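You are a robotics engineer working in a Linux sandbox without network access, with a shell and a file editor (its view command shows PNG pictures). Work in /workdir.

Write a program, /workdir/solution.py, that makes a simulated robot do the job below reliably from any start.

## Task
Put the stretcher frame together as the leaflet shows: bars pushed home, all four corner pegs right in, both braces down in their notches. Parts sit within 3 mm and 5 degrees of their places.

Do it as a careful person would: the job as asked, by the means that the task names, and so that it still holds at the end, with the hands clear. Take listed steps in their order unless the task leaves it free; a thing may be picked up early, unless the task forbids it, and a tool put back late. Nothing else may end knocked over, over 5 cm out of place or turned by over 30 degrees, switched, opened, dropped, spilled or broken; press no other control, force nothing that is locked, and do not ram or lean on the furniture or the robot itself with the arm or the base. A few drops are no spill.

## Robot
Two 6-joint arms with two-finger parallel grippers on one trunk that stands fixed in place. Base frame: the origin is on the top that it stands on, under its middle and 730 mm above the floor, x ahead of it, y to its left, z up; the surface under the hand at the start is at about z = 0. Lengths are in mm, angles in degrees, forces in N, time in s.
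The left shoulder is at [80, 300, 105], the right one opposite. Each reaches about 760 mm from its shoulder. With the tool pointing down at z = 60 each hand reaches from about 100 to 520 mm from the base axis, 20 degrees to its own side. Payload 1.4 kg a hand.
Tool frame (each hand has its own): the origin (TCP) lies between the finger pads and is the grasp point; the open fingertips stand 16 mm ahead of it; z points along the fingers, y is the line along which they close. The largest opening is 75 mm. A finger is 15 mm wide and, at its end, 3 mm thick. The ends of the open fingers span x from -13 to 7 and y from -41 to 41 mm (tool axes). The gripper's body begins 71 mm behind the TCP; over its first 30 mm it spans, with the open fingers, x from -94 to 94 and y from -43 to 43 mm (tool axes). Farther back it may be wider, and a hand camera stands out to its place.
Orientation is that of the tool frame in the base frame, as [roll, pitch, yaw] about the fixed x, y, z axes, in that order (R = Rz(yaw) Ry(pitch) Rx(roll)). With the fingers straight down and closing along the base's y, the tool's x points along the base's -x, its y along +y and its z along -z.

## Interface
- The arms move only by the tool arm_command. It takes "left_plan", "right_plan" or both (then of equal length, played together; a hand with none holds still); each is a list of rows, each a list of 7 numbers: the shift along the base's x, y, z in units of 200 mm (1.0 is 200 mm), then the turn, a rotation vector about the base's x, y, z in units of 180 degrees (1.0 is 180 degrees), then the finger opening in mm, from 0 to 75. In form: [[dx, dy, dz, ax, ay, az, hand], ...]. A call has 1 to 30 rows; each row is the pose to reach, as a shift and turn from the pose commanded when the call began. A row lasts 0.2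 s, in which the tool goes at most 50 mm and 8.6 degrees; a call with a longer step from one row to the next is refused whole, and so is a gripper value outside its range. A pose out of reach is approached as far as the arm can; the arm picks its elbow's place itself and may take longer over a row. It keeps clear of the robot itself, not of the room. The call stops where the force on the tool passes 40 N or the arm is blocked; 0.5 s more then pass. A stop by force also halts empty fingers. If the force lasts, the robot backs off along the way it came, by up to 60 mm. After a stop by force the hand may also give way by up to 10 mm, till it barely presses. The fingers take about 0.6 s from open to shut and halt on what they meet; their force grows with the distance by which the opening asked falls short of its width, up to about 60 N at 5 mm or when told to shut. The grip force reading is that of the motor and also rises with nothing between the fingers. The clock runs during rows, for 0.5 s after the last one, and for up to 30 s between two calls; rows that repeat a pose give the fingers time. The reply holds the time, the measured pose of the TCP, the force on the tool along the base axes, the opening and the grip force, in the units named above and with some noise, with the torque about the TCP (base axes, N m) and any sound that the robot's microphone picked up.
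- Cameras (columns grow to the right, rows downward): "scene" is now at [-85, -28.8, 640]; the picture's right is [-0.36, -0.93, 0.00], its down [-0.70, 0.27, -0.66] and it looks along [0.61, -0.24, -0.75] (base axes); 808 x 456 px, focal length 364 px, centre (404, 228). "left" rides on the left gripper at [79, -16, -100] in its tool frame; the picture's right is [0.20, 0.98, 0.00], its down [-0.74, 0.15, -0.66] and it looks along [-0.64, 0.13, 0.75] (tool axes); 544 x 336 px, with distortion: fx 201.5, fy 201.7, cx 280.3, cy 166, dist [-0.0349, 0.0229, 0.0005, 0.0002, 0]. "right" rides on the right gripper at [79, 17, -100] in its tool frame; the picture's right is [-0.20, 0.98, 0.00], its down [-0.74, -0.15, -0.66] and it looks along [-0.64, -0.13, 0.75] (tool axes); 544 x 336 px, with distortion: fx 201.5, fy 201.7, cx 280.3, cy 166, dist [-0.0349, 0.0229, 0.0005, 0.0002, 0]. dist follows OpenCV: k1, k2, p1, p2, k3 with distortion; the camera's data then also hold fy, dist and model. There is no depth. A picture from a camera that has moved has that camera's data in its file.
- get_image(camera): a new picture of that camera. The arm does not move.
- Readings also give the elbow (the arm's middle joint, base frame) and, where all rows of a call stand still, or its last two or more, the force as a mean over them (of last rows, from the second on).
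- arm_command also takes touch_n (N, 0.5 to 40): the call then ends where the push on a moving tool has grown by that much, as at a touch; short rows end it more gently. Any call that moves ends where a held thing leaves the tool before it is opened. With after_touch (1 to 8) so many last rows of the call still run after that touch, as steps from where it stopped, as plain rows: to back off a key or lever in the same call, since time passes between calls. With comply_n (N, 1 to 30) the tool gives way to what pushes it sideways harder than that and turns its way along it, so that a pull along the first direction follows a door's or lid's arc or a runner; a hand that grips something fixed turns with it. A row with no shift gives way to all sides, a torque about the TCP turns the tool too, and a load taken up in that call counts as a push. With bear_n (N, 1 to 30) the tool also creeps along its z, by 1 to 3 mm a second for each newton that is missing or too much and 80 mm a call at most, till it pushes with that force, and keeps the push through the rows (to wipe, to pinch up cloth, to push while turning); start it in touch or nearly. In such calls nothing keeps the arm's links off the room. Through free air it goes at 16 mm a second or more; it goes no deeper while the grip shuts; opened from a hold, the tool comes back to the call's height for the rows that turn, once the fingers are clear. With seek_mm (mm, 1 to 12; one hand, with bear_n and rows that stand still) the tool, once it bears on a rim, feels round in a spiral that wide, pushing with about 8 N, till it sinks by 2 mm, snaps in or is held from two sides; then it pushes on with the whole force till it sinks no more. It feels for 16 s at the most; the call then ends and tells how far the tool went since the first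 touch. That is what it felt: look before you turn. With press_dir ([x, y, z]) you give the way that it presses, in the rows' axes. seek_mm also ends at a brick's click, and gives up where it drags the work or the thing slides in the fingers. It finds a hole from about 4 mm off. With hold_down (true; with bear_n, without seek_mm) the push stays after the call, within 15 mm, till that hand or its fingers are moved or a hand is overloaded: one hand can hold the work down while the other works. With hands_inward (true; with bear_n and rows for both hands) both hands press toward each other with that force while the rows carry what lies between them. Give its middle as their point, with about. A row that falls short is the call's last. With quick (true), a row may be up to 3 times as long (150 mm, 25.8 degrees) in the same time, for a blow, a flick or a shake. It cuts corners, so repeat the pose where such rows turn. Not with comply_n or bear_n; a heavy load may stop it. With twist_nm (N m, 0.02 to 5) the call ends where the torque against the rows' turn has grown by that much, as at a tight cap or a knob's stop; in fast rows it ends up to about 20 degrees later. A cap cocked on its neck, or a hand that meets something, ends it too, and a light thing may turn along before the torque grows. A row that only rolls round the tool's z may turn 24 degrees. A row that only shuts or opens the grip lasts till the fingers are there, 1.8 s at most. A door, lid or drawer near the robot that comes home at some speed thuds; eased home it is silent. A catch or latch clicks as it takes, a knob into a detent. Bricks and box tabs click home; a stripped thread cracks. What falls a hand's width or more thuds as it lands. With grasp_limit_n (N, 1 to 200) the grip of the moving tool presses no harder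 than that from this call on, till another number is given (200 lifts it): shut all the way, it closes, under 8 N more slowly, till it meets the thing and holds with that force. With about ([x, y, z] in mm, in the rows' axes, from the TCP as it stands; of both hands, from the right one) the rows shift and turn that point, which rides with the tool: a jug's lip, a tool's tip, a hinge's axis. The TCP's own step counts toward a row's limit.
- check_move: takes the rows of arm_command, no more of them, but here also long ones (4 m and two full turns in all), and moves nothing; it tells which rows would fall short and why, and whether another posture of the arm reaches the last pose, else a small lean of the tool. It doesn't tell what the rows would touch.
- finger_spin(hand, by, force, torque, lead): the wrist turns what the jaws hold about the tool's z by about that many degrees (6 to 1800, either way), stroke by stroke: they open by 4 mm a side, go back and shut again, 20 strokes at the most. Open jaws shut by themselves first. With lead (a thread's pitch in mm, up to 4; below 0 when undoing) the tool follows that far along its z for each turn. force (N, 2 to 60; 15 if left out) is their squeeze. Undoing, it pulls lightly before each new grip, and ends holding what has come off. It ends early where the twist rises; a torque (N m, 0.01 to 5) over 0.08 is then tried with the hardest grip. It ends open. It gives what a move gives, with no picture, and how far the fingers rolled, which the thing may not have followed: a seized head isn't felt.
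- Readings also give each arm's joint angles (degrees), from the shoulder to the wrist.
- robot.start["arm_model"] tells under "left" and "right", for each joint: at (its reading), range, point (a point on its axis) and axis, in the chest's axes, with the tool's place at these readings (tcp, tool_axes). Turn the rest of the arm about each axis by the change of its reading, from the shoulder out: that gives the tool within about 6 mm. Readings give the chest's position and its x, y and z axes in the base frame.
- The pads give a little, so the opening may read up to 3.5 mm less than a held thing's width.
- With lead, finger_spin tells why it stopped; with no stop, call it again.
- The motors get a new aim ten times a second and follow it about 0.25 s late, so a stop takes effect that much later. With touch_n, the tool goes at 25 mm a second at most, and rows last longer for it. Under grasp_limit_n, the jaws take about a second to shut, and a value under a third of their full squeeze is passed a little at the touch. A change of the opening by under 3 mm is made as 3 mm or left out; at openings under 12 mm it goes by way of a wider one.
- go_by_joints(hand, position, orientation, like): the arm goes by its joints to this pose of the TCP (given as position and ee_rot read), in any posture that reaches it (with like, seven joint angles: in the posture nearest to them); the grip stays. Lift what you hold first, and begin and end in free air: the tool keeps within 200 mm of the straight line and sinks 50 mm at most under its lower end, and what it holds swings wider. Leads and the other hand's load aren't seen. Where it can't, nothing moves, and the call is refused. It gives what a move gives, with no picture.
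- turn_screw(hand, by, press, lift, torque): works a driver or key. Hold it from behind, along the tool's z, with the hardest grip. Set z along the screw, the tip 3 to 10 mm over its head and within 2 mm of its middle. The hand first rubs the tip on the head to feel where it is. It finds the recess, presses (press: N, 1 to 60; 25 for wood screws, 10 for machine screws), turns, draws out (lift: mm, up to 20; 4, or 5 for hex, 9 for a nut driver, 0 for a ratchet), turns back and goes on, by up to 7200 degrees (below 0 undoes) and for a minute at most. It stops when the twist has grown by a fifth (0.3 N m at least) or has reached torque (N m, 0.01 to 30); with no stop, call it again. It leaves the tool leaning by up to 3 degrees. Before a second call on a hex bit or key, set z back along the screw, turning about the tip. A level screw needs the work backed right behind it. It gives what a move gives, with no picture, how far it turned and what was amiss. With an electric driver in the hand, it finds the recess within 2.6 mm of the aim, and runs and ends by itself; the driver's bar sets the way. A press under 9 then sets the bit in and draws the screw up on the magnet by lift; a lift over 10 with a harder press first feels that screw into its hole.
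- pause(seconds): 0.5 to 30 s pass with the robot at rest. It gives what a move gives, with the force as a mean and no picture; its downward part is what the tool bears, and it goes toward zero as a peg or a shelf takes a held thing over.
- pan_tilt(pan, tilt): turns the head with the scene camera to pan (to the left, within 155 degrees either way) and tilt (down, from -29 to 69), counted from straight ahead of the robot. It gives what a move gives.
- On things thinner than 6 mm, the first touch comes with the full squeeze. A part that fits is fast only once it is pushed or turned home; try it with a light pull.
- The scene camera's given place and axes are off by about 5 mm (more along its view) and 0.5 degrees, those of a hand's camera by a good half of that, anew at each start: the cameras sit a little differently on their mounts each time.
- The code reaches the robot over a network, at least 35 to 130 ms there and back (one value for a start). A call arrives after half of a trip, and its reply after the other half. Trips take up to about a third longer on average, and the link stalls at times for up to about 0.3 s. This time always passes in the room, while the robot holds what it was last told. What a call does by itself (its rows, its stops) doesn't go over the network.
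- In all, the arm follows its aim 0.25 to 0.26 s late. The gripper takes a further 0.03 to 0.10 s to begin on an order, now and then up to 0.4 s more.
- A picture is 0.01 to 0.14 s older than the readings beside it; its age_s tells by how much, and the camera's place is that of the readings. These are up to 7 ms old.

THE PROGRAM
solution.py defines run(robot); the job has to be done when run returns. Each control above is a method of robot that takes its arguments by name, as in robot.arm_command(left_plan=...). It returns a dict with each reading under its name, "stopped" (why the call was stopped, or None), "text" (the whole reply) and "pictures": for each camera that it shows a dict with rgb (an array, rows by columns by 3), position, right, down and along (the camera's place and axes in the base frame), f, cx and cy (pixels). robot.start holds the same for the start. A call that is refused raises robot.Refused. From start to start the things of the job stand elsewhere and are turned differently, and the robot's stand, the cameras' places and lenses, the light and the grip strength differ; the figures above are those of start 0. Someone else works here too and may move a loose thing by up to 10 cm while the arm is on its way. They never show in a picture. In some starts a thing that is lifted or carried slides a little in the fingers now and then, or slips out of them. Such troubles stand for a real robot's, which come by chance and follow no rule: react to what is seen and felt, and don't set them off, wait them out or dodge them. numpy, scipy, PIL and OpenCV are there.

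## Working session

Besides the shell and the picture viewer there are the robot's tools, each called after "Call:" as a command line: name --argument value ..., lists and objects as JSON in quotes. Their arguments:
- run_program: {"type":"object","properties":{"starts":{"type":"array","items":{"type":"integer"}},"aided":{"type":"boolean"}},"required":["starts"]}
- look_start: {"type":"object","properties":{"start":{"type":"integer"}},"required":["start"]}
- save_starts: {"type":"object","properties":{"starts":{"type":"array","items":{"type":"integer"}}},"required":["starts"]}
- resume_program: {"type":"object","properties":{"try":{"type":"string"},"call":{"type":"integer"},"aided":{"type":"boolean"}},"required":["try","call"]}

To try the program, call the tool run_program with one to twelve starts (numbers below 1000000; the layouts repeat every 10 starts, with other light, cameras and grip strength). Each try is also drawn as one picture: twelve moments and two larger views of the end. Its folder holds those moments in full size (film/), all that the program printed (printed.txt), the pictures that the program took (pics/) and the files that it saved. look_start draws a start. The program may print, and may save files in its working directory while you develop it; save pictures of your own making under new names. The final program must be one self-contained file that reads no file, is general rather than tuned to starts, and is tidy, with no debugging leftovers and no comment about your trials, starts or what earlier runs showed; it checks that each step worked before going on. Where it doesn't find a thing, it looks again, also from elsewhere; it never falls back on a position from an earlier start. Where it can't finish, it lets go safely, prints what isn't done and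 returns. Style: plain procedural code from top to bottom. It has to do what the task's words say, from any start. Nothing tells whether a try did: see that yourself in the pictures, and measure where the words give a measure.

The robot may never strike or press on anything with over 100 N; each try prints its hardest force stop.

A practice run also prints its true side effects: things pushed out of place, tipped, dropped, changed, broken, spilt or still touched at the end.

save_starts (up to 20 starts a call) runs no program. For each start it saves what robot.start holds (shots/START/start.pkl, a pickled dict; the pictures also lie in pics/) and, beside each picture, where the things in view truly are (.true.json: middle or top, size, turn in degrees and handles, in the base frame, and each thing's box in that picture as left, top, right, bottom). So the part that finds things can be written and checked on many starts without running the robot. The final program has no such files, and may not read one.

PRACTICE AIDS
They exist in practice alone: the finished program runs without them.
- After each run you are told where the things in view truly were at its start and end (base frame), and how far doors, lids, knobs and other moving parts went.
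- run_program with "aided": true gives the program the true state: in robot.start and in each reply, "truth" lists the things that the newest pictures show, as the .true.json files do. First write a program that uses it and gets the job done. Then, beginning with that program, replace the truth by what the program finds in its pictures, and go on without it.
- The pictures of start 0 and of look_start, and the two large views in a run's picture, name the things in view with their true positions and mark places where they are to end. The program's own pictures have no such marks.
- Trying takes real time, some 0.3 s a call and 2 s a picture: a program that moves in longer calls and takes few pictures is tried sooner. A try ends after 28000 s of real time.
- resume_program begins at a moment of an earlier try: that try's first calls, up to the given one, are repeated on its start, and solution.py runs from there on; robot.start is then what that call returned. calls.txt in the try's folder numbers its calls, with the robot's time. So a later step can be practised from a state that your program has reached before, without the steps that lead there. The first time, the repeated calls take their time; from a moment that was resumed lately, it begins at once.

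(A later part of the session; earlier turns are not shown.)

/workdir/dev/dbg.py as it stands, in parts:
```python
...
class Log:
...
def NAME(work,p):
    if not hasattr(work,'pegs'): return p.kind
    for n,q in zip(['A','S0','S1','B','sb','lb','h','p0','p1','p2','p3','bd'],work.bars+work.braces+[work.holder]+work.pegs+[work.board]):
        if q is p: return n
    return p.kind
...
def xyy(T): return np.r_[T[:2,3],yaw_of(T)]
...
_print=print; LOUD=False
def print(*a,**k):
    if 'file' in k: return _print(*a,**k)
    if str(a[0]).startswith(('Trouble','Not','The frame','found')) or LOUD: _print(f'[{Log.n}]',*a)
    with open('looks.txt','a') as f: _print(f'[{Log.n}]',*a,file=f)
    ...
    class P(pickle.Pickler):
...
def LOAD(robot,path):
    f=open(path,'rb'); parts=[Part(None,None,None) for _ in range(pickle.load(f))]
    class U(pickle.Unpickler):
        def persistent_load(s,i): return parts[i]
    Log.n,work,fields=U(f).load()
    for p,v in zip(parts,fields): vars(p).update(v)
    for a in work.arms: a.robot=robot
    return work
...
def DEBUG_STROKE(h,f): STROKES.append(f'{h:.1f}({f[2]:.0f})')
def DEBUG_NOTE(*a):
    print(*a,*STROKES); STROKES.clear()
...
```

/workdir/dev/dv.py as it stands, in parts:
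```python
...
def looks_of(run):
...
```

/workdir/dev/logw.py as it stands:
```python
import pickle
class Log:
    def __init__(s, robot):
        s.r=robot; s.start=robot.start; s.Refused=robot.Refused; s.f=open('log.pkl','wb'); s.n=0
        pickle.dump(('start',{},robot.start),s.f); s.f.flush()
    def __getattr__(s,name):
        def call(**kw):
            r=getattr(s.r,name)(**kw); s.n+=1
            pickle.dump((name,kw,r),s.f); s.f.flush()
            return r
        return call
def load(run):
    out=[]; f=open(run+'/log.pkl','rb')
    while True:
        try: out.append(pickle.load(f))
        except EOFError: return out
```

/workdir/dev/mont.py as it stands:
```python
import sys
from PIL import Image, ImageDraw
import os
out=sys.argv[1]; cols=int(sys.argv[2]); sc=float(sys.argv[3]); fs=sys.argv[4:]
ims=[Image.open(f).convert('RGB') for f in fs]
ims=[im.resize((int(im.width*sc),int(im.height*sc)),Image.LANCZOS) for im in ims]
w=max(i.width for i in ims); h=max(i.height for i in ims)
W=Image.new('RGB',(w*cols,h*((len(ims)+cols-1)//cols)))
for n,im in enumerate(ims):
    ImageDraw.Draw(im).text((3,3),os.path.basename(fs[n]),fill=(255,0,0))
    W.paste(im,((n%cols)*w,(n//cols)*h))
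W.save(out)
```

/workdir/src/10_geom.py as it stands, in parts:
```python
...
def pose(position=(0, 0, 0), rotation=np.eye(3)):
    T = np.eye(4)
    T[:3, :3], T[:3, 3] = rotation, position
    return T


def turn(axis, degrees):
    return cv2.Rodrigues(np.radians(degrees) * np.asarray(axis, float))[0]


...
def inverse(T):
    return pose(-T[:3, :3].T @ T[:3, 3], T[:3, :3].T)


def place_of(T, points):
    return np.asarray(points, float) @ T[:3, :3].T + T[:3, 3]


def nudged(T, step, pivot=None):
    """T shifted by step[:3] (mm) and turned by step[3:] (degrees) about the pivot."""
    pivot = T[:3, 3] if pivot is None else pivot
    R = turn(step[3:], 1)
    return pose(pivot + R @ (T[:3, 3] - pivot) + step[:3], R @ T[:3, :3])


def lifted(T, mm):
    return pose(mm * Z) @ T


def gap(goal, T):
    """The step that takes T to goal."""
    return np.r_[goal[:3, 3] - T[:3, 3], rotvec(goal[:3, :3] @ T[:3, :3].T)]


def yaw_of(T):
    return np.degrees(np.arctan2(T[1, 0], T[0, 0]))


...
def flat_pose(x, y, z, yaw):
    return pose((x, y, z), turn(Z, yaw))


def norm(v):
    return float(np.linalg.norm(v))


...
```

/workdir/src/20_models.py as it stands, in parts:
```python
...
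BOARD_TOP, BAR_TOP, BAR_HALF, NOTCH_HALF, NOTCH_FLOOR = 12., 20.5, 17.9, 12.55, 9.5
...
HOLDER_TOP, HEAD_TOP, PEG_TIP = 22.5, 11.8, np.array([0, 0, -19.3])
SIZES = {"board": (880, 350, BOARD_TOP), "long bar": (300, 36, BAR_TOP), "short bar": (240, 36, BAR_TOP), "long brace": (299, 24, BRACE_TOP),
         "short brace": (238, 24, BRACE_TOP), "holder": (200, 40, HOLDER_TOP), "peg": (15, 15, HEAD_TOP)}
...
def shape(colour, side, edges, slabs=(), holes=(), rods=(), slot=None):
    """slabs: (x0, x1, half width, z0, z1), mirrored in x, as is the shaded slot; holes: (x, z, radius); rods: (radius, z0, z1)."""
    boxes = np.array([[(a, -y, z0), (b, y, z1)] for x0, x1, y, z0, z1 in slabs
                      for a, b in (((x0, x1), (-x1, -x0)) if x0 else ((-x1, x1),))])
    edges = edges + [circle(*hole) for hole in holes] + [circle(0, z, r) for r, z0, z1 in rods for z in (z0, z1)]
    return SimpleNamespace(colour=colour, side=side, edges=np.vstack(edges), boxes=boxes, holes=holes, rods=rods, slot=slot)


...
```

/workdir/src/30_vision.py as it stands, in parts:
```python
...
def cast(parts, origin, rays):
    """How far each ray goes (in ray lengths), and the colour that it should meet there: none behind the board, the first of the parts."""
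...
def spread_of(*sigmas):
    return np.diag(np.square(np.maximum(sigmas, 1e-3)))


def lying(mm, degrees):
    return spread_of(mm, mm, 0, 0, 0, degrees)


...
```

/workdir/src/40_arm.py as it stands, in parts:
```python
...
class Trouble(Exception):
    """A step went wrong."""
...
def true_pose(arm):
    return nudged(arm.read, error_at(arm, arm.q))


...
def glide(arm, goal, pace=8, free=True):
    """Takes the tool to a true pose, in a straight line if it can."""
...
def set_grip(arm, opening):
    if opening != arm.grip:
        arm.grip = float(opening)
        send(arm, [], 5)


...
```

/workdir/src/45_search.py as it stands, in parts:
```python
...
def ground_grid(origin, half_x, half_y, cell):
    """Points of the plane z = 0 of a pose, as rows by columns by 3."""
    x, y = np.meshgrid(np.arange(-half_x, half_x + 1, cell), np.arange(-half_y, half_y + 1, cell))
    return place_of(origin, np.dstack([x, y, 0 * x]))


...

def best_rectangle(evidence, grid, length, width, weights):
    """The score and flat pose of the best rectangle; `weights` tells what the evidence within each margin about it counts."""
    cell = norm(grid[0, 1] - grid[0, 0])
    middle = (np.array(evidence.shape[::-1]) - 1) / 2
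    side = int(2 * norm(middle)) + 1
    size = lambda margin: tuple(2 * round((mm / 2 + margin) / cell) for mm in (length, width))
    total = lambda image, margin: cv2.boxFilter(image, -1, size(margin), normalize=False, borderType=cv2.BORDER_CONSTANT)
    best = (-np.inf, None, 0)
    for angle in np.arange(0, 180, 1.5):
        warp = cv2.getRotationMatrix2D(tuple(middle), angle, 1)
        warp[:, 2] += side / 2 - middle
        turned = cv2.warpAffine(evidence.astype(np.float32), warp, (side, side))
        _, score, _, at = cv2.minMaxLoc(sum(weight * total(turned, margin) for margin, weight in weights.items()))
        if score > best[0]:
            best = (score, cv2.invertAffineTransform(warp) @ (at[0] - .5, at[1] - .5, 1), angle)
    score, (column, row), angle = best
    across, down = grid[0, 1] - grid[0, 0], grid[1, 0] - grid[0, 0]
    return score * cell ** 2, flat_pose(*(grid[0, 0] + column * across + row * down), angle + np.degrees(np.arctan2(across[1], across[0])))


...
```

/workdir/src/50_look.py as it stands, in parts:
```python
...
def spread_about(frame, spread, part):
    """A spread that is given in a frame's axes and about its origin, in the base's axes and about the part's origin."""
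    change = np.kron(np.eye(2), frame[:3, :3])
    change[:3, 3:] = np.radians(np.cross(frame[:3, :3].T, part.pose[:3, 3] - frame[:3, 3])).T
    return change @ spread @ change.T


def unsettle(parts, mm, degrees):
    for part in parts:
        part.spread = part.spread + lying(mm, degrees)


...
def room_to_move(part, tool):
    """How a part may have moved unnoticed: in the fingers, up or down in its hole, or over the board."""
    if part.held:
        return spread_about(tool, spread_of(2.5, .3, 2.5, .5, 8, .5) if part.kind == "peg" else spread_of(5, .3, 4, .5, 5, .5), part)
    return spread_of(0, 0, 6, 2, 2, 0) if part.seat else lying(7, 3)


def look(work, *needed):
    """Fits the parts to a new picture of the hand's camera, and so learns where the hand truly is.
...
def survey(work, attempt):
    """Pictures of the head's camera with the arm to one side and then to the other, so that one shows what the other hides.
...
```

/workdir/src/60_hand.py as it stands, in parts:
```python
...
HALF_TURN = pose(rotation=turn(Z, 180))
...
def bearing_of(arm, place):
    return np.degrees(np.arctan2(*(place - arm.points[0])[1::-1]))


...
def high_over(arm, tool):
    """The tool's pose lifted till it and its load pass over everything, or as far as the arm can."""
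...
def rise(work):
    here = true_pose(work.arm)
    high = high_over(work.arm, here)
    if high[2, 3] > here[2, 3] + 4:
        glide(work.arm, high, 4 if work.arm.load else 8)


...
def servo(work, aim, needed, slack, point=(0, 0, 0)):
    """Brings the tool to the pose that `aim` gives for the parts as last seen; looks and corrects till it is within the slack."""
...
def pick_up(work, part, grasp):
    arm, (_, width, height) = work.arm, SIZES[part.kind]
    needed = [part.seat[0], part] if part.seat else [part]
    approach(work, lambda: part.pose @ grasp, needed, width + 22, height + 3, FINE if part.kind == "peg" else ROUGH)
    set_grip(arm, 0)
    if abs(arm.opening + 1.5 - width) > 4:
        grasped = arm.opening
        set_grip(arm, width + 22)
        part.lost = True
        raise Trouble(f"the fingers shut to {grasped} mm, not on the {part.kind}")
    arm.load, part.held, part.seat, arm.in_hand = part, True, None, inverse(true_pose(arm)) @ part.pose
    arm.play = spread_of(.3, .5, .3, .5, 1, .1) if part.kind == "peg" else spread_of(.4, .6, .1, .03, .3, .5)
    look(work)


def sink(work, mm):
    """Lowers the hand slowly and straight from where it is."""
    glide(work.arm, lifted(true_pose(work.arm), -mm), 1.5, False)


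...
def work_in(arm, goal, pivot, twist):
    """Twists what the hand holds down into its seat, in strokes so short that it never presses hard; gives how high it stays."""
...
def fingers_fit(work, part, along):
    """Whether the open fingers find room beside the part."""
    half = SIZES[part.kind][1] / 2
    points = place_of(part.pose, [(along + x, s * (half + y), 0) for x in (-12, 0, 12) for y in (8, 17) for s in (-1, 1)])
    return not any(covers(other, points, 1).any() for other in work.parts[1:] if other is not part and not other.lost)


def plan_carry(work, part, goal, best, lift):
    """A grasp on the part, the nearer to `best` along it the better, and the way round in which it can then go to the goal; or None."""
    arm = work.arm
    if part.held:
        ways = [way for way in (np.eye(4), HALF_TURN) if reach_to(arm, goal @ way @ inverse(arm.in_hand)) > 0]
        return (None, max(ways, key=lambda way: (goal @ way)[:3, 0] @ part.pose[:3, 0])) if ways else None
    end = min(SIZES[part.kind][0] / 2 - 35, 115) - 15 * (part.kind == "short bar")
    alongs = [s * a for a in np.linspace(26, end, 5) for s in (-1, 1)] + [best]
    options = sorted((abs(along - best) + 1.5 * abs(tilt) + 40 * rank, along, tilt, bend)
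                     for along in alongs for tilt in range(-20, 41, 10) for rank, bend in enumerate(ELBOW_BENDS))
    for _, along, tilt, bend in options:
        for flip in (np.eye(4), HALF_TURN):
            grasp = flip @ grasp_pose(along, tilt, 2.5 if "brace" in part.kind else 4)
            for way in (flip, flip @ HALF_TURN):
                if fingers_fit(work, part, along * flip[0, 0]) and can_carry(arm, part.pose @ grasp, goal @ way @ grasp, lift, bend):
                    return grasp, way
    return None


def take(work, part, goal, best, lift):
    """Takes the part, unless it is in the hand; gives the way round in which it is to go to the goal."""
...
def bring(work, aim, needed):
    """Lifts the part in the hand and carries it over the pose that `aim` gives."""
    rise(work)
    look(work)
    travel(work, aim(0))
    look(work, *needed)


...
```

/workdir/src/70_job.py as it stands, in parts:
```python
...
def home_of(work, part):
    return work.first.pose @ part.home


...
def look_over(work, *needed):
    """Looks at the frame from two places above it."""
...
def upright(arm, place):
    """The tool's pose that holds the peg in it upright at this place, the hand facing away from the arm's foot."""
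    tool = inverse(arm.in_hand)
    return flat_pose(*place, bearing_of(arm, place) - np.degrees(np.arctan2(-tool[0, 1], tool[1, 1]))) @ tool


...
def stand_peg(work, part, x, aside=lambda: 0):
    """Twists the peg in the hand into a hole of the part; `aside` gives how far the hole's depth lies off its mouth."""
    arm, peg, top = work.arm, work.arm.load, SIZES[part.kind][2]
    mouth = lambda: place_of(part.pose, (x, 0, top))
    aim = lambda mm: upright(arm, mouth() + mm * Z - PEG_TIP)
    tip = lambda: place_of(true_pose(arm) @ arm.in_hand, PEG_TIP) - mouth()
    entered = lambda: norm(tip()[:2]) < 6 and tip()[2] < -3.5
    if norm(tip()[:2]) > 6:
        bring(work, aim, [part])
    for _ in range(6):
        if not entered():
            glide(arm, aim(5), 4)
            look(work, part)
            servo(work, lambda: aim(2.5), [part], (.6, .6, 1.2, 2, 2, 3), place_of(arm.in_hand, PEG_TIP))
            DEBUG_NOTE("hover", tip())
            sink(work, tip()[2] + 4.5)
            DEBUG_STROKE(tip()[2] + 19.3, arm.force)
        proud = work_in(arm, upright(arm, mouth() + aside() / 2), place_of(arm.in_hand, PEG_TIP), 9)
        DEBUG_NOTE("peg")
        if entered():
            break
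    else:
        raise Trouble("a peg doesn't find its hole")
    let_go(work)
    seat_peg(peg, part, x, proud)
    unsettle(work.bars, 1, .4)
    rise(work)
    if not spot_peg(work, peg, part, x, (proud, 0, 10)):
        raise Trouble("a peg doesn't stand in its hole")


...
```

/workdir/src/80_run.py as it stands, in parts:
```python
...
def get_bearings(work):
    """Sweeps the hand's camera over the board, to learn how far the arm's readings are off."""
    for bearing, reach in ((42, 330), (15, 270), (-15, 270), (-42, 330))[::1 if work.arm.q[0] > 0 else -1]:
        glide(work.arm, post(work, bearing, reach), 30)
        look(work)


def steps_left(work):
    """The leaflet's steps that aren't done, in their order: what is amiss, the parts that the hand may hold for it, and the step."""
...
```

View /workdir/tmp/m.png

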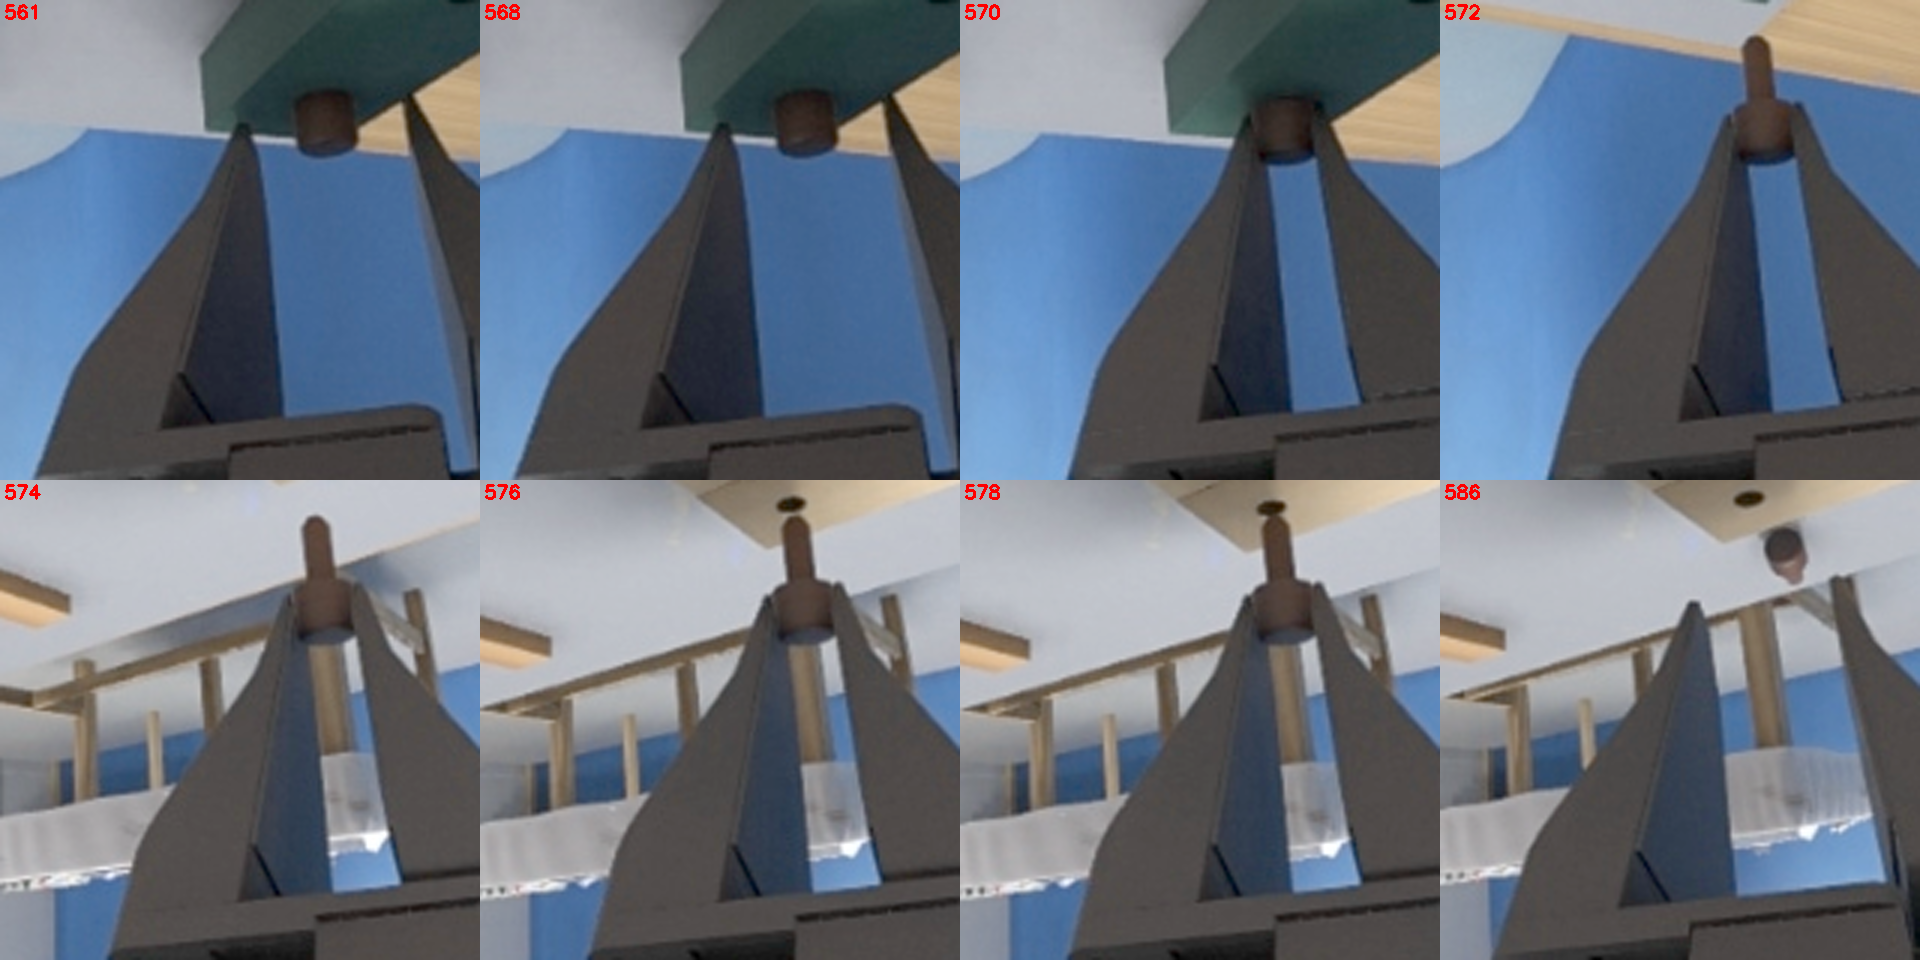

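```bash
cd /workdir && python3 - <<'E'
import sys; sys.path.insert(0,'/workdir/dev')
from dv import *
L=load('runs/033_start78'); D=looks_of('runs/033_start78')
for n in range(556,588):
    name,kw,r=L[n]
    extra=''
    if n in D:
        t=D[n][2]@inverse(D[n][4]); extra=f'seen {t[:3,3]} d {D[n][6][:3]}'
    print(n,name,len(kw.get('right_plan',[])),r['right_position'],r['right_joint angles'],r['right_ft_force'],r['right_opening'],extra)
E
python3 - <<'E'
# statistics: in-hand y right after each peg grip, and drift till hover
import sys,glob; sys.path.insert(0,'/workdir/dev')
from dv import *
for run in sorted(glob.glob('/workdir/runs/03[13]_*')):
    f=open(run+'/looks.pkl','rb'); seq={}; last={}
    while True:
        try: r=pickle.load(f)
        except EOFError: break
        tool=r[2]@inverse(r[4])
        for p in r[3]:
            if p['kind']=='peg':
                h=(inverse(tool)@p['pose'])[:3,3]
                if p['held']: seq.setdefault(p['name'],[last.get(p['name'])]).append(h)
                else: last[p['name']]=h
    print(run[-7:],*[f"{(s[1]-s[0]).round(1)}{(s[-1]-s[0]*(1,0,1)).round(1)} |" for s in seq.values()])
E
```

```text
556 arm_command 5 [497.1, 95.7, 60.6] [42.8, 51.1, 0.0, 51.1, 40.1, 92.1, -1.0] [-3.8, -4.4, 0.6] 37.4 
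557 arm_command 5 [497.6, 96.3, 59.5] [42.8, 51.3, 0.0, 51.1, 39.9, 92.0, -1.0] [-8.6, -9.0, -0.8] 37.4 
558 arm_command 5 [500.7, 98.2, 61.4] [42.8, 51.3, 0.0, 51.1, 39.0, 92.3, -1.1] [-3.1, -2.5, 1.3] 37.4 
559 arm_command 5 [500.4, 97.0, 59.8] [42.9, 51.3, 0.0, 51.3, 39.0, 92.6, -1.1] [3.7, 2.2, 4.2] 37.4 
560 arm_command 5 [500.0, 97.5, 59.8] [42.9, 51.3, 0.0, 51.3, 39.0, 92.4, -1.1] [-4.0, -4.1, 0.9] 37.4 
start45 [ 0.4 -0.3 -0.2][ 0.3 -0.3 -0.4] | [ 0.5  0.2 -0.5][ 0.6 -0.3 -1.1] | [-1.1 -0.6  0.9][-0.6 -0.5  0.3] | [-0.3  0.3 -0.1][-0.2 -0.7 -0.1] |
start60 [ 0.5  0.9 -0. ][ 0.4 -0.2  0.2] | [-0.6  0.3  0.1][-0.5 -0.3 -0.2] | [-0.1 -0.  -0.1][-0.1 -0.4 -0.1] | [ 0.5 -0.5 -1. ][ 0.4 -0.3 -1.1] |
start61 [-0.1  0.1  0.1][-0.2 -0.   0.2] | [-0.2  0.2  0. ][-0.4 -0.2 -0.2] | [-0.   0.1 -0. ][-0.1 -0.2  0.2] | [ 0.2  0.  -0.9][ 0.2 -0.3 -0.8] |
start62 [ 0.2 -0.5  0.2][ 0.1 -0.1  0.3] | [-0.2 -0.4 -0. ][-0.5 -0.2  0.1] | [-0.1 -0.3 -0.2][-0.4 -0.3 -0.1] | [-1.2  0.2  0.2][-1.1 -0.5 -0.4] |
start63 [-0.1  0.   0. ][-0.2 -0.3  0. ] | [-0.3  0.1 -0.1][-0.5 -0.3 -0.3] | [-0.9  0.4  0.3][-1.3 -0.4  0.5] | [-0.8 -0.7  0.3][-0.5 -0.1 -0.3] |
start64 [-0.2  0.  -0.3][-0.1 -0.2 -0.5] | [-0.2 -0.3  0.2][-0.  -0.2 -0.3] | [-1.2 -0.4  0.2][-1.1 -0.2  0.1] | [ 0.4 -0.1 -1. ][ 0.4 -0.2 -1.3] |
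start66 [-0.  -0.4 -0.1][ 0.1 -0.2 -0.4] | [-0.2 -0.5  0. ][-0.2 -0.3 -0.3] | [-0.3  0.2  0.1][-0.4 -0.3  0.2] | [ 0.6  0.4 -0.5][ 0.9 -0.3 -0.7] |
start67 [-0.2 -0.4  0.1][-0.1 -0.3 -0.3] | [-0.4 -0.1  0.2][-0.1 -0.2 -0.6] | [-0.3 -0.3  0.1][ 0.1 -0.2 -0. ] | [-0.4  2.   0.3][ 0.  -0.3 -0.2] |
start68 [-0.2 -0.5  0.1][-0.2 -0.3 -0.2] | [ 0.3  0.2 -0. ][ 0.7 -0.2 -1.1] | [-0.1 -0.3  0.1][ 0.3 -0.3 -0.2] | [-0.8  0.1  0.7][-0.  -0.3 -0.9] |
start69 [-0.   0.   0.1][-0.1 -0.2  0.1] | [ 0.2 -0.5 -0. ][ 0.2 -0.2 -0.3] | [ 0.1  0.1 -0.3][-0.2 -0.3 -0.2] | [ 0.4  0.4 -0.5][ 0.4 -0.3 -0.8] |
start70 [ 0.3  1.9 -0.5][ 0.3  0.1 -0.5] | [ 0.2 -0.1 -0.1][ 0.1  0.  -0.4] | [ 0.1  0.2 -0.1][-0. -0.  0.] | [0.1 1.4 0.1][ 0.7 -0.1 -0.5] |
start75 [-0.3 -0.3  0. ][-0.4 -0.2  0.1] | [ 2.3 -0.5 -1. ][ 1.9 -0.3 -0.9] | [-0.7 -0.8  0.6][-3.6  0.1  0.6] |
start71 [-0.2 -0.1 -0.1][-0.1 -0.3 -0.4] | [-0.2 -0.2  0.1][-0.1 -0.3 -0.5] | [-0.1  0.2  0. ][-0.1 -0.4 -0.1] | [-0.9 -0.3  0.2][-1.  -0.2  0.1] |
start72 [-0.2 -1.3  0.6][-0.2 -0.2  0.4] | [-0.1 -0.7  0.2][ 0.2 -0.2 -0.5] | [-1.4 -0.1  0.5][-1.5 -0.2  1. ] | [-0.1 -0.  -0.7][ 0.3 -0.1 -1.1] |
start73 [ 0.3 -0.  -0.1][ 0.1 -0.1  0.1] | [-0.2  0.2 -0. ][-0.3 -0.2 -0. ] | [-0.5 -0.3  0.8][-0.9 -0.2  1.3] | [ 0.8  0.5 -0.6][ 1.  -0.3 -1.1] |
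start74 [-0.2 -0.2 -0.4][-0.4 -0.2 -0.1] | [-0.3 -0.6  0. ][-0.5 -0.3  0.1] | [-0.3 -0.1 -0.2][-0.6 -0.2 -0.1] | [-0.   0.3 -0.4][-0.2 -0.3 -0. ] |
start76 [-2.4 -0.1  1.2][-2.5 -0.3  1.3] | [-0.  -0.7 -0. ][ 0.1 -0.1 -0.4] | [-0.1  1.3 -0.2][-0.2 -0.2 -0.3] | [-0.2 -0.1 -0.7][-0.1 -0.1 -0.9] |
start77 [-0.3 -0.1  0.1][-0.5 -0.4  0.2] | [ 0.3 -0.  -0.2][-0.  -0.3 -0.3] | [ 0.2  0.3 -0.1][-0.2 -0.3 -0.3] | [-0.3 -0.1  0. ][-0.4 -0.4 -0.3] |
start78 [-0.1 -0.3  0.3][-0.8 -0.3  0.7] | [-0.3  0.1  0.3][-0.5 -0.2 -0.4] | [ 0.3 -0.6 -0.2][ 0.6 -0.2 -0.3] | [-1.  -2.8  0.3][-4.5 -0.9  4.5] |
start79 [-0.3 -0.4 -0.1][-0.2 -0.1 -0.6] | [-0.4 -0.3  0.2][-0.1 -0.2 -0.5] | [-0.3  0.   0.3][-0.5 -0.4  0.8] | [-0.1 -0.5 -0.1][ 0.1 -0.1 -0.6] |
start80 [ 0.3 -0.2  0. ][ 0.1 -0.2  0.2] | [-0.   0.1 -0.1][ 0.6 -0.3 -0.6] | [-1.2  0.8  0.7][-1.4 -0.5  1.1] | [-0.3 -0.2  0. ][-1.  -0.5  0.3] |
start81 [ 0.1  0.2 -0.1][-0.3 -0.4  0.3] | [-0.3 -0.4 -0.1][-0.5 -0.4 -0. ] | [ 1.2  0.6 -0.6][ 1.1 -0.3 -0.8] | [ 0.3 -0.4 -0.5][ 0.5 -0.4 -0.9] |
start85 [-0.1 -0.1  0.1][-0.7 -0.5  0.4] | [ 0.3 -0.  -0.5][ 0.3 -0.3 -0.8] | [ 0.3 -0.6 -0.2][ 0.3 -0.4 -0.1] | [ 0.2 -0.1 -0.1][ 0.1 -0.5 -0.1] |
start88 [-0.1  0.1  0.1][-0.5 -0.3  0.5] | [ 2.2  0.3 -1.2][ 1.6 -0.4 -0.8] | [-0.7 -1.4  0.2][-0.7 -0.6  0.3] | [-1.  -0.4  0.7][-1.4 -0.6  1.2] |Traceback (most recent call last):
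  File "<stdin>", line 9, in <module>
KeyError: 'right_position'
```

```bash
cd /workdir && python3 - <<'E'
import sys; sys.path.insert(0,'/workdir/dev')
from dv import *
def show(run,rng):
    L=load(run); D=looks_of(run)
    for n in rng:
        name,kw,r=L[n]
        if n in D:
            t=D[n][2]@inverse(D[n][4]); P={p['name']:p for p in D[n][3]}
            print(n,f'   seen {t[:3,3]} d {D[n][6][:3]} holder',P['h']['pose'][:3,3],round(yaw_of(P['h']['pose']),2),'lb',P['lb']['pose'][:3,3] if 'lb' in P else '')
        elif 'right_position' in r: print(n,name,len(kw.get('right_plan',[])),r['right_position'],r['right_joint angles'],r['right_ft_force'],r['right_opening'])
show('runs/033_start78',range(553,587))
E
```

```text
553    seen [499.06  96.21  68.46] d [ 0.62 -0.14  1.11] holder [429.27 100.34  11.99] -178.74 lb [416.96  13.68  12.  ]
554 arm_command 6 [497.3, 95.6, 61.1] [42.8, 51.1, 0.0, 51.1, 40.2, 92.1, -1.0] [3.3, 1.7, 3.0] 37.4
555    seen [496.44  95.79  54.43] d [-0.98 -0.42 -0.45] holder [429.44 100.48  11.99] -178.76 lb [416.96  13.51  12.  ]
556 arm_command 5 [497.1, 95.7, 60.6] [42.8, 51.1, 0.0, 51.1, 40.1, 92.1, -1.0] [-3.8, -4.4, 0.6] 37.4
557 arm_command 5 [497.6, 96.3, 59.5] [42.8, 51.3, 0.0, 51.1, 39.9, 92.0, -1.0] [-8.6, -9.0, -0.8] 37.4
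558 arm_command 5 [500.7, 98.2, 61.4] [42.8, 51.3, 0.0, 51.1, 39.0, 92.3, -1.1] [-3.1, -2.5, 1.3] 37.4
559 arm_command 5 [500.4, 97.0, 59.8] [42.9, 51.3, 0.0, 51.3, 39.0, 92.6, -1.1] [3.7, 2.2, 4.2] 37.4
560 arm_command 5 [500.0, 97.5, 59.8] [42.9, 51.3, 0.0, 51.3, 39.0, 92.4, -1.1] [-4.0, -4.1, 0.9] 37.4
561    seen [499.33  98.18  53.43] d [-0.61 -0.17  0.42] holder [429.65 100.52  11.99] -178.78 lb [416.96  13.48  12.  ]
562 arm_command 5 [500.0, 97.6, 59.8] [42.9, 51.3, 0.0, 51.3, 39.0, 92.4, -1.1] [0.3, -0.6, 1.9] 37.4
563 arm_command 5 [499.8, 97.7, 59.8] [42.9, 51.3, 0.0, 51.2, 39.1, 92.4, -1.1] [-0.2, -2.0, 1.9] 37.1
564 arm_command 5 [499.8, 97.7, 59.7] [42.9, 51.3, 0.0, 51.3, 39.1, 92.3, -1.1] [1.1, -0.9, 2.3] 37.1
565 arm_command 5 [499.7, 97.6, 59.6] [42.9, 51.3, 0.0, 51.3, 39.1, 92.3, -1.1] [-4.0, -4.3, 0.5] 37.4
566    seen [499.5   98.24  53.42] d [-0.4  -0.3   0.32] holder [429.87 100.57  11.99] -178.78 lb [416.96  13.46  12.  ]
567    seen [499.7   98.25  53.42] d [-0.22 -0.13  0.15] holder [430.1  100.58  11.99] -178.78 lb [416.96  13.45  12.  ]
568    seen [499.95  98.27  53.41] d [-0.01 -0.1   0.1 ] holder [430.33 100.59  11.99] -178.77 lb [416.96  13.46  12.  ]
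569 arm_command 5 [497.1, 99.0, 59.3] [43.0, 51.3, 0.0, 51.2, 39.4, 91.9, -1.1] [-4.7, -3.7, 0.6] 13.3
570    seen [500.94  98.79  52.81] d [ 3.49 -0.87 -0.29] holder [430.33 101.28  11.99] -178.59 lb [416.92  12.79  12.  ]
571 arm_command 16 [501.2, 95.2, 104.7] [42.4, 53.4, 0.0, 37.2, 51.0, 91.6, -1.2] [-11.5, -9.6, -3.8] 13.3
572    seen [501.5   97.04  98.52] d [ 1.92 -1.63 -0.13] holder [429.8  101.24  11.99] -178.48 lb [417.63  12.7   12.  ]
573 arm_command 25 [470.6, -427.1, 99.9] [-16.4, 12.1, 0.0, 101.6, 30.2, 91.6, -1.6] [-7.4, 2.3, -2.5] 13.3
574    seen [ 468.73 -416.49   97.06] d [-0.25  0.33  0.42] holder [429.8  101.24  11.99] -178.48 lb [417.63  12.7   12.  ]
575 arm_command 9 [467.0, -425.4, 79.6] [-16.4, 12.1, 0.0, 106.3, 25.4, 91.3, -1.9] [0.4, 0.4, 2.7] 13.3
576    seen [ 465.23 -414.74   77.11] d [ 0.33 -0.03  0.13] holder [429.8  101.24  11.99] -178.48 lb [417.63  12.7   12.  ]
577 arm_command 5 [468.4, -425.3, 78.1] [-16.4, 12.4, 0.0, 106.3, 25.0, 91.3, -1.8] [-0.2, 0.6, 2.5] 13.3
578    seen [ 466.31 -415.07   75.38] d [-0.    0.06 -0.22] holder [429.8  101.24  11.99] -178.48 lb [417.63  12.7   12.  ]
579 arm_command 10 [468.2, -425.6, 72.3] [-16.4, 12.7, 0.0, 107.4, 23.5, 91.3, -1.9] [0.6, -0.2, 2.4] 13.3
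580 arm_command 28 [469.6, -426.0, 71.2] [-16.3, 12.1, 0.0, 108.9, 21.3, 91.5, -1.7] [5.5, -0.5, 0.5] 13.3
581 arm_command 28 [471.1, -425.5, 71.4] [-16.3, 12.1, 0.0, 109.2, 20.5, 91.3, -1.7] [5.7, 0.0, 1.6] 13.3
582 arm_command 28 [470.5, -427.1, 71.1] [-16.6, 12.0, 0.0, 109.2, 20.5, 91.1, -1.9] [7.8, -0.2, 2.1] 13.3
583 arm_command 2 [470.8, -426.3, 71.1] [-16.5, 12.1, 0.0, 109.3, 20.5, 91.2, -1.8] [3.0, -0.9, 0.4] 13.3
584 arm_command 5 [470.6, -426.6, 70.9] [-16.5, 12.1, 0.0, 109.3, 20.4, 91.2, -1.8] [0.8, -0.3, 0.9] 31.3
585 arm_command 6 [470.4, -426.6, 80.1] [-16.5, 11.5, 0.0, 107.7, 22.7, 91.2, -1.9] [0.5, 1.1, -4.0] 31.3
586    seen [ 468.39 -415.96   75.88] d [ 0.19  0.4  -0.31] holder [429.8  101.24  11.99] -178.48 lb [417.63  12.7   12.  ]
```

```bash
cd /workdir && cp -r src bak/src_1300 && python3 - <<'E'
p='src/60_hand.py'; s=open(p).read()
s=s.replace("""    set_grip(arm, 0)
    if abs(arm.opening""","""    in_hand = inverse(true_pose(arm)) @ part.pose
    in_hand[1, 3] = inverse(grasp)[1, 3]  # the fingers centre what they shut on
    set_grip(arm, 0)
    if abs(arm.opening""")
s=s.replace("part, True, None, inverse(true_pose(arm)) @ part.pose","part, True, None, in_hand")
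open(p,'w').write(s)
p='src/70_job.py'; s=open(p).read()
old=s[s.index("    mouth = lambda: place_of(part.pose, (x, 0, top))"):s.index("    else:\n        raise Trouble(\"a peg doesn't find its hole\")")]
new='''    mouth = lambda: place_of(part.pose, (x, 0, top))
    outward = turn(Z, bearing_of(arm, mouth()))[:, 0]
    aim = lambda mm, beyond=0: upright(arm, mouth() + mm * Z + beyond * outward - PEG_TIP)
    tip = lambda: place_of(true_pose(arm) @ arm.in_hand, PEG_TIP) - mouth()
    entered = lambda: norm(tip()[:2]) < 9 and tip()[2] < -4.5
    if norm(tip()[:2]) > 9:
        bring(work, aim, [part])
    for beyond in (0, 0, 3.5, -3.5, 7, -7):  # the camera judges distance least well
        if not entered():
            glide(arm, aim(5, beyond), 4)
            look(work, part)
            servo(work, lambda: aim(2.5, beyond), [part], (.6, .6, 1.2, 2, 2, 3), place_of(arm.in_hand, PEG_TIP))
            DEBUG_NOTE("hover", tip())
            sink(work, tip()[2] + 4.5)
            DEBUG_STROKE(tip()[2] + 19.3, arm.force)
        proud = work_in(arm, upright(arm, mouth() + aside() / 2), place_of(arm.in_hand, PEG_TIP), 9)
        DEBUG_NOTE("peg")
        if proud > 8:
            look(work, part)
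        if entered():
            break
'''
s=s.replace(old,new)
open(p,'w').write(s)
E
grep -h "peg 1" runs/03[13]*/looks.txt | awk '{print NF-2}' | sort | uniq -c; grep -h "peg 1" runs/03[13]*/looks.txt | awk 'NF>7' ; grep -h Trouble runs/02[0-9]*/printed.txt runs/03*/printed.txt | sed 's/\[[0-9]*\] //' | sort | uniq -c | sort -rn; grep  "found" runs/0[23]*/printed.txt | cut -c6-
```

```text
      1 11
      2 3
     47 4
     39 5
      6 6
      1 9
[499] peg 18.2(6) 13.9(1) 10.1(0) 5.4(0) 0.3(1) 0.3(1)
[511] peg 18.9(3) 16.5(0) 15.3(1) 13.1(0) 10.1(-0) 8.7(1) 6.1(-1) 3.4(-1) 1.3(0) 1.3(0) 1.9(1)
[501] peg 16.6(3) 11.3(-0) 7.3(-2) 3.3(-2) 0.3(-2) -0.4(-1)
[477] peg 15.1(3) 10.0(1) 5.2(0) 0.7(1) 0.6(2) 0.1(3)
[360] peg 14.6(4) 9.5(2) 4.1(2) 0.3(1) 0.3(2) 0.0(7)
[527] peg 13.2(3) 7.0(1) 2.6(3) 0.5(3) 0.3(3) -0.1(7)
[422] peg 17.7(7) 15.9(2) 11.5(2) 7.7(0) 1.9(0) -0.6(1)
[559] peg 17.6(4) 16.4(1) 13.8(1) 10.6(1) 7.2(0) 4.6(1) 1.3(-0) 0.8(0) -0.9(2)
     19 Trouble: the short bar isn't where it was
     13 Trouble: the long bar isn't where it was
     12 Trouble: no peg is left in the holder
     11 Trouble: a corner peg isn't in
     10 Trouble: the short bar is nowhere to be seen
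      7 Trouble: the right arm stopped: what it held has slipped out
      3 Trouble: the long brace doesn't go down
      3 Trouble: the holder isn't where it was
      3 Trouble: the hand doesn't get to where it should
      2 Trouble: the short brace isn't down
      2 Trouble: the peg isn't where it was
      2 Trouble: the arm can't reach [ 305. -521.  150.]
      1 Trouble: a peg doesn't stand in its hole
      1 <run_path>.Trouble: the right arm stopped: what it held has slipped out
      1 <run_path>.Trouble: the long bar isn't where it was
      1     raise Trouble(f"the {part.kind} isn't where it was")
      1     raise Trouble(f"the {arm.hand} arm stopped: {reply['stopped']}")
024_start40/printed.txt:[304] found lb [ 384.8   -1.  -179.5] -> [ 354.5   42.3 -178.2]
024_start41/printed.txt:[38] found S0 [365.8 -96.3   1.2] -> [360.8 -96.3   0.4]
024_start41/printed.txt:[126] found S1 [ 378.9 -548.    -2.8] -> [ 416.3 -455.2   -1.5]
024_start44/printed.txt:[21] found S0 [368.  -76.9   1.8] -> [308.3 -53.5   1.9]
024_start45/printed.txt:[411] found h [449.2  93.3 179.8] -> [448.   92.  179.8]
024_start45/printed.txt:[438] found h [ 447.7   92.9 -180. ] -> [447.8  91.8 179.8]
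024_start45/printed.txt:[464] found h [ 448.2   92.7 -180. ] -> [448.   91.7 179.9]
024_start45/printed.txt:[752] found S1 [ 385.8 -423.7    1. ] -> [ 385.9 -423.4    1.1]
024_start45/printed.txt:[776] found S1 [ 385.7 -423.6    0.9] -> [ 386.  -423.4    1.1]
024_start45/printed.txt:[800] found S1 [ 385.7 -423.6    0.9] -> [ 386.1 -423.5    1.1]
024_start45/printed.txt:[825] found S1 [ 385.9 -423.6    0.9] -> [ 386.1 -423.5    1.1]
024_start45/printed.txt:[847] found S1 [ 386.  -423.7    0.9] -> [ 386.1 -423.5    1.1]
024_start45/printed.txt:[874] found S1 [ 385.8 -423.7    0.9] -> [ 386.1 -423.5    1.1]
024_start45/printed.txt:[899] found S1 [ 386.  -423.7    0.9] -> [ 386.1 -423.5    1.1]
024_start45/printed.txt:[926] found S1 [ 385.4 -423.6    0.9] -> [ 386.  -423.5    1.1]
024_start45/printed.txt:[953] found S1 [ 385.7 -423.6    0.9] -> [ 386.1 -423.6    1.1]
024_start48/printed.txt:[639] found sb [ 430.9 -597.4    0.4] -> [ 423.3 -597.9   -0.9]
024_start55/printed.txt:[526] found A [ 271.2 -285.9  -89.3] -> [ 272.6 -285.2  -89.1]
024_start55/printed.txt:[534] found A [ 271.4 -286.   -89.2] -> [ 272.6 -285.4  -89.2]
024_start55/printed.txt:[542] found A [ 271.3 -286.2  -89.3] -> [ 272.6 -285.5  -89.2]
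024_start55/printed.txt:[550] found A [ 271.3 -286.1  -89.3] -> [ 272.6 -285.6  -89.2]
024_start55/printed.txt:[558] found A [ 271.3 -286.3  -89.3] -> [ 272.6 -285.6  -89.2]
024_start55/printed.txt:[566] found A [ 271.3 -286.2  -89.3] -> [ 272.6 -285.4  -89.2]
024_start55/printed.txt:[588] found A [ 271.9 -286.6  -89.2] -> [ 272.7 -286.   -89.2]
024_start55/printed.txt:[609] found A [ 271.7 -287.   -89.2] -> [ 269.1 -284.6  -90.8]
024_start55/printed.txt:[686] found A [ 266.7 -284.6  -90.8] -> [ 268.6 -284.3  -90.8]
025_start45/printed.txt:[71] found S0 [425.6 -71.4   2.4] -> [482.9 -87.6   2.1]
025_start45/printed.txt:[282] found A [ 277.9 -295.5  -89.1] -> [ 268.6 -293.9  -94.4]
025_start45/printed.txt:[350] found B [ 492.8 -298.7  -86.6] -> [ 528.9 -212.4  -95.5]
025_start51/printed.txt:[21] found S0 [378.5 -90.9   1.1] -> [ 432.3 -151.8    3.5]
025_start53/printed.txt:[21] found S0 [378.2 -76.6   1.8] -> [ 423.4 -117.    -2.9]
025_start59/printed.txt:[28] found S0 [364.3 -83.2   2.1] -> [ 429.5 -102.9    3. ]
025_start65/printed.txt:[232] found sb [ 430.1 -598.6   -0.2] -> [ 382.4 -624.9   -0.2]
031_start45/printed.txt:[71] found S0 [424.9 -70.    2.5] -> [ 420.3 -157.6    2.4]
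031_start45/printed.txt:[86] found S0 [ 421.3 -157.7    2.2] -> [ 478.2 -220.2   -1.7]
031_start62/printed.txt:[142] found B [ 385.  -676.7 -177.7] -> [ 421.1 -641.1 -177.6]
031_start69/printed.txt:[21] found S0 [360.9 -80.2   1.9] -> [ 411.7 -114.2    3.2]
033_start72/printed.txt:[591] found lb [382.5 -14.    0.4] -> [377.8 -14.2   0.5]
033_start73/printed.txt:[176] found B [ 378.7 -687.6 -179. ] -> [ 377.6 -681.2  178.5]
033_start80/printed.txt:[38] found A [ 259.2 -304.   -90. ] -> [ 330.8 -297.6  -98.6]
033_start80/printed.txt:[128] found S0 [ 402.9 -168.6    0.1] -> [ 396.1 -169.3    0.5]
033_start81/printed.txt:[84] found S1 [ 378.5 -544.5   -2.6] -> [ 377.3 -545.4   -2. ]
```

```bash
cd /workdir && python3 - <<'E'
p='src/45_search.py'; s=open(p).read()
s=s.replace('''def best_rectangle(''','''def floor_under(parts, points):
    """The height of what lies under each point."""
    sky = points.mean(0) + 1e5 * Z
    return sky[2] + cast(parts, sky, points - sky)[0] * (points[:, 2] - sky[2])


def come_to_rest(part, others):
    """Lets a part down on the board or on what lies there, leaning as it must."""
    length, width, _ = SIZES[part.kind]
    level = flat_pose(*part.pose[:2, 3], 0, yaw_of(part.pose))
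    grid = ground_grid(level, length / 2 - 3, width / 2 - 4, 4)
    floor = np.maximum(floor_under(others, grid.reshape(-1, 3)).reshape(grid.shape[:2]).max(0), BOARD_TOP)
    along = place_of(inverse(level), grid[0])[:, 0]
    height, slope = min(((floor - slope * along).max(), slope) for slope in np.linspace(-.25, .25, 101))
    part.pose = lifted(level, height) @ pose(rotation=turn(Y, -np.degrees(np.arctan(slope))))


def best_rectangle(''')
open(p,'w').write(s)
p='src/50_look.py'; s=open(p).read()
s=s.replace('''def unsettle(''','''def leaning(part):
    """How unsure the height and lean are of a part that lies on others."""
    return spread_about(part.pose, spread_of(0, 0, 3, 3, 1.5, 0), part) * (part.pose[2, 3] > BOARD_TOP + 1)


def unsettle(''')
s=s.replace("if part.seat else lying(7, 3)","if part.seat else lying(7, 3) + leaning(part)")
open(p,'w').write(s)
p='src/60_hand.py'; s=open(p).read()
old=s[s.index("    points = place_of(part.pose, [(along + x, s * (half + y), 0)"):s.index("def plan_carry")]
new='''    points = place_of(part.pose, [(along + x, s * (half + y), 2) for x in (-13, 0, 13) for y in (7, 12, 18) for s in (-1, 1)])
    return (floor_under([other for other in work.parts if other is not part and not other.lost], points) < points[:, 2]).all()


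'''
s=s.replace(old,new)
open(p,'w').write(s)
E
cat > dev/e14.py <<'E'

CK='__CK__'
LOUD=False
KIND={'long bar':'long stretcher bar','short brace':'short cross brace','long brace':'long cross brace'}
def run(robot):
    robot=Log(robot); work=LOAD(robot,CK); arm=work.arm
    look_over(work)
    part=steps_left(work)[0][1][0]; start=part.pose; home=home_of(work,part)@pose((0,41*(part is work.second),0))
    for k,share in enumerate(SHARES):
      try:
        way=take(work,part,home,-30,35)
        rise(work); look(work)
        if k==0: a=true_pose(arm)@arm.in_hand; b=high_over(arm,home@way@inverse(arm.in_hand))@arm.in_hand
        def at(s):
            T=nudged(a,s*gap(b,a))
            if T[:3,0]@(true_pose(arm)@arm.in_hand)[:3,0]<0: T=T@HALF_TURN
            return T@inverse(arm.in_hand)
        glide(arm,at(share-.06),25)
        goal=at(share+.02); held=arm.in_hand
        arm.load,part.held,part.lost,arm.grip=None,False,True,SIZES[part.kind][1]+8.
        glide(arm,goal,12)
        part.pose=true_pose(arm)@held
        rise(work)
        views=survey(work,1)
        t=robot.get_image(camera='scene')['truth']; t=t['things'] if isinstance(t,dict) else t
        x=min((x for x in t if x['name']==KIND[part.kind]),key=lambda x:norm(np.array(x['centre'][:2])-part.pose[:2,3]))
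        for v in views: v.rgb=v.rgb.astype(np.uint8); v.light=v.tone=None
        pickle.dump(([vars(v) for v in views],[{**vars(p),'seat':None,'name':NAME(work,p)} for p in work.parts],t,x),open(f'drop_{k}.pkl','wb'))
        _print('drop',k,Log.n,xyy(part.pose),'truth',x['centre'],x['yaw'],x['tilt'])
        part.pose=flat_pose(*x['centre'][:2],0,x['yaw']); come_to_rest(part,[p for p in work.parts if not p.lost])
        part.pose=pose(x['centre']*(X+Y)-place_of(part.pose,SIZES[part.kind][2]/2*Z)*(X+Y))@part.pose
        part.lost=False; part.spread=lying(4,1.5)+leaning(part)
        _print('  rest',place_of(part.pose,SIZES[part.kind][2]/2*Z),np.degrees(np.arccos(part.pose[2,2])).round(1))
        unsettle(work.bars+work.braces,2,.7); get_bearings(work)
        _print('  seen',place_of(part.pose,SIZES[part.kind][2]/2*Z),np.degrees(np.arccos(part.pose[2,2])).round(1),part.lost)
      except Trouble as e:
        _print('Trouble',e); break
SHARES=(.2,.4,.6,.8)
E
./mkr e14 031_start64 125
```

```text
(no output)
```

Call:
resume_program --try "031_start64" --call 125 --aided true

```text
start 64: the program ran to its end; ended at 277 s after 78 calls; force stops 0; side effects: none; picture: runs/034_start64/film.png
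truly, at the start (base frame, mm): long stretcher bar middle [250.0, -305.0, 23.0], turned 90.0 degrees; long stretcher bar middle [375.0, -680.0, 23.0], turned -179.0 degrees; short stretcher bar middle [385.0, -530.0, 23.0], turned 88.0 degrees; short stretcher bar middle [365.0, -80.0, 23.0], turned 92.0 degrees; short cross brace middle [375.0, -605.0, 18.0], turned 180.0 degrees; long cross brace middle [375.0, -5.0, 18.0], turned 180.0 degrees; corner peg middle [460.0, 80.0, 32.0], turned 90.0 degrees; corner peg middle [410.0, 80.0, 32.0], turned 90.0 degrees; corner peg middle [360.0, 80.0, 32.0], turned 90.0 degrees; corner peg middle [310.0, 80.0, 32.0], turned 90.0 degrees; work board middle [375.0, -305.0, 6.0], turned 90.0 degrees; peg holder middle [385.0, 80.0, 24.0], turned 90.0 degrees
truly, at the end (base frame, mm): long stretcher bar middle [250.0, -305.0, 23.0], turned 90.0 degrees; long stretcher bar middle [416.0, -541.0, 29.0], turned 155.0 degrees; short stretcher bar middle [352.0, -437.0, 23.0], turned 90.0 degrees; short stretcher bar middle [352.0, -172.0, 23.0], turned 90.0 degrees; short cross brace middle [375.0, -605.0, 18.0], turned 180.0 degrees; long cross brace middle [375.0, -5.0, 18.0], turned -180.0 degrees; corner peg middle [460.0, 80.0, 32.0], turned 90.0 degrees; corner peg middle [410.0, 80.0, 32.0], turned 90.0 degrees; corner peg middle [360.0, 80.0, 32.0], turned 90.0 degrees; corner peg middle [310.0, 80.0, 32.0], turned 90.0 degrees; work board middle [375.0, -305.0, 6.0], turned 90.0 degrees; peg holder middle [385.0, 80.0, 24.0], turned 90.0 degrees; leaflet middle [23.0, -642.0, 133.0], turned 96.0 degrees
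drop 0 157 [ 397.8 -606.9  160.4] truth [389.0, -631.0, 31.0] 170.0 11
  rest [ 389.  -631.    32.5] 0.0
  seen [ 386.1 -638.6   31. ] 10.9 False
drop 1 193 [ 423.9 -530.9  142.6] truth [416.0, -541.0, 29.0] 155.0 23
  rest [ 416.  -541.    22.2] 0.0
  seen [ 416.  -541.    22.2] 0.0 True
Trouble the long bar isn't where it was
```

```bash
cd /workdir && ls runs/034_start64/ov runs/034_start64/film; python3 dev/mont.py tmp/m.png 2 .8 $(ls runs/034_start64/ov/*.jpg | sed -n '11,12p') $(ls runs/034_start64/ov/*.jpg | tail -2)
```

```text
runs/034_start64/film:
00_0s.png
01_21s.png
02_47s.png
03_65s.png
04_91s.png
05_113s.png
06_146s.png
07_178s.png
08_212s.png
09_218s.png
10_260s.png
11_277s.png

runs/034_start64/ov:
0127.jpg
0129.jpg
0131.jpg
0136.jpg
0138.jpg
0140.jpg
0142.jpg
0144.jpg
0159.jpg
0161.jpg
0163.jpg
0165.jpg
0167.jpg
0172.jpg
0174.jpg
0176.jpg
0178.jpg
0180.jpg
0195.jpg
0197.jpg
0199.jpg
0201.jpg
0203.jpg
```

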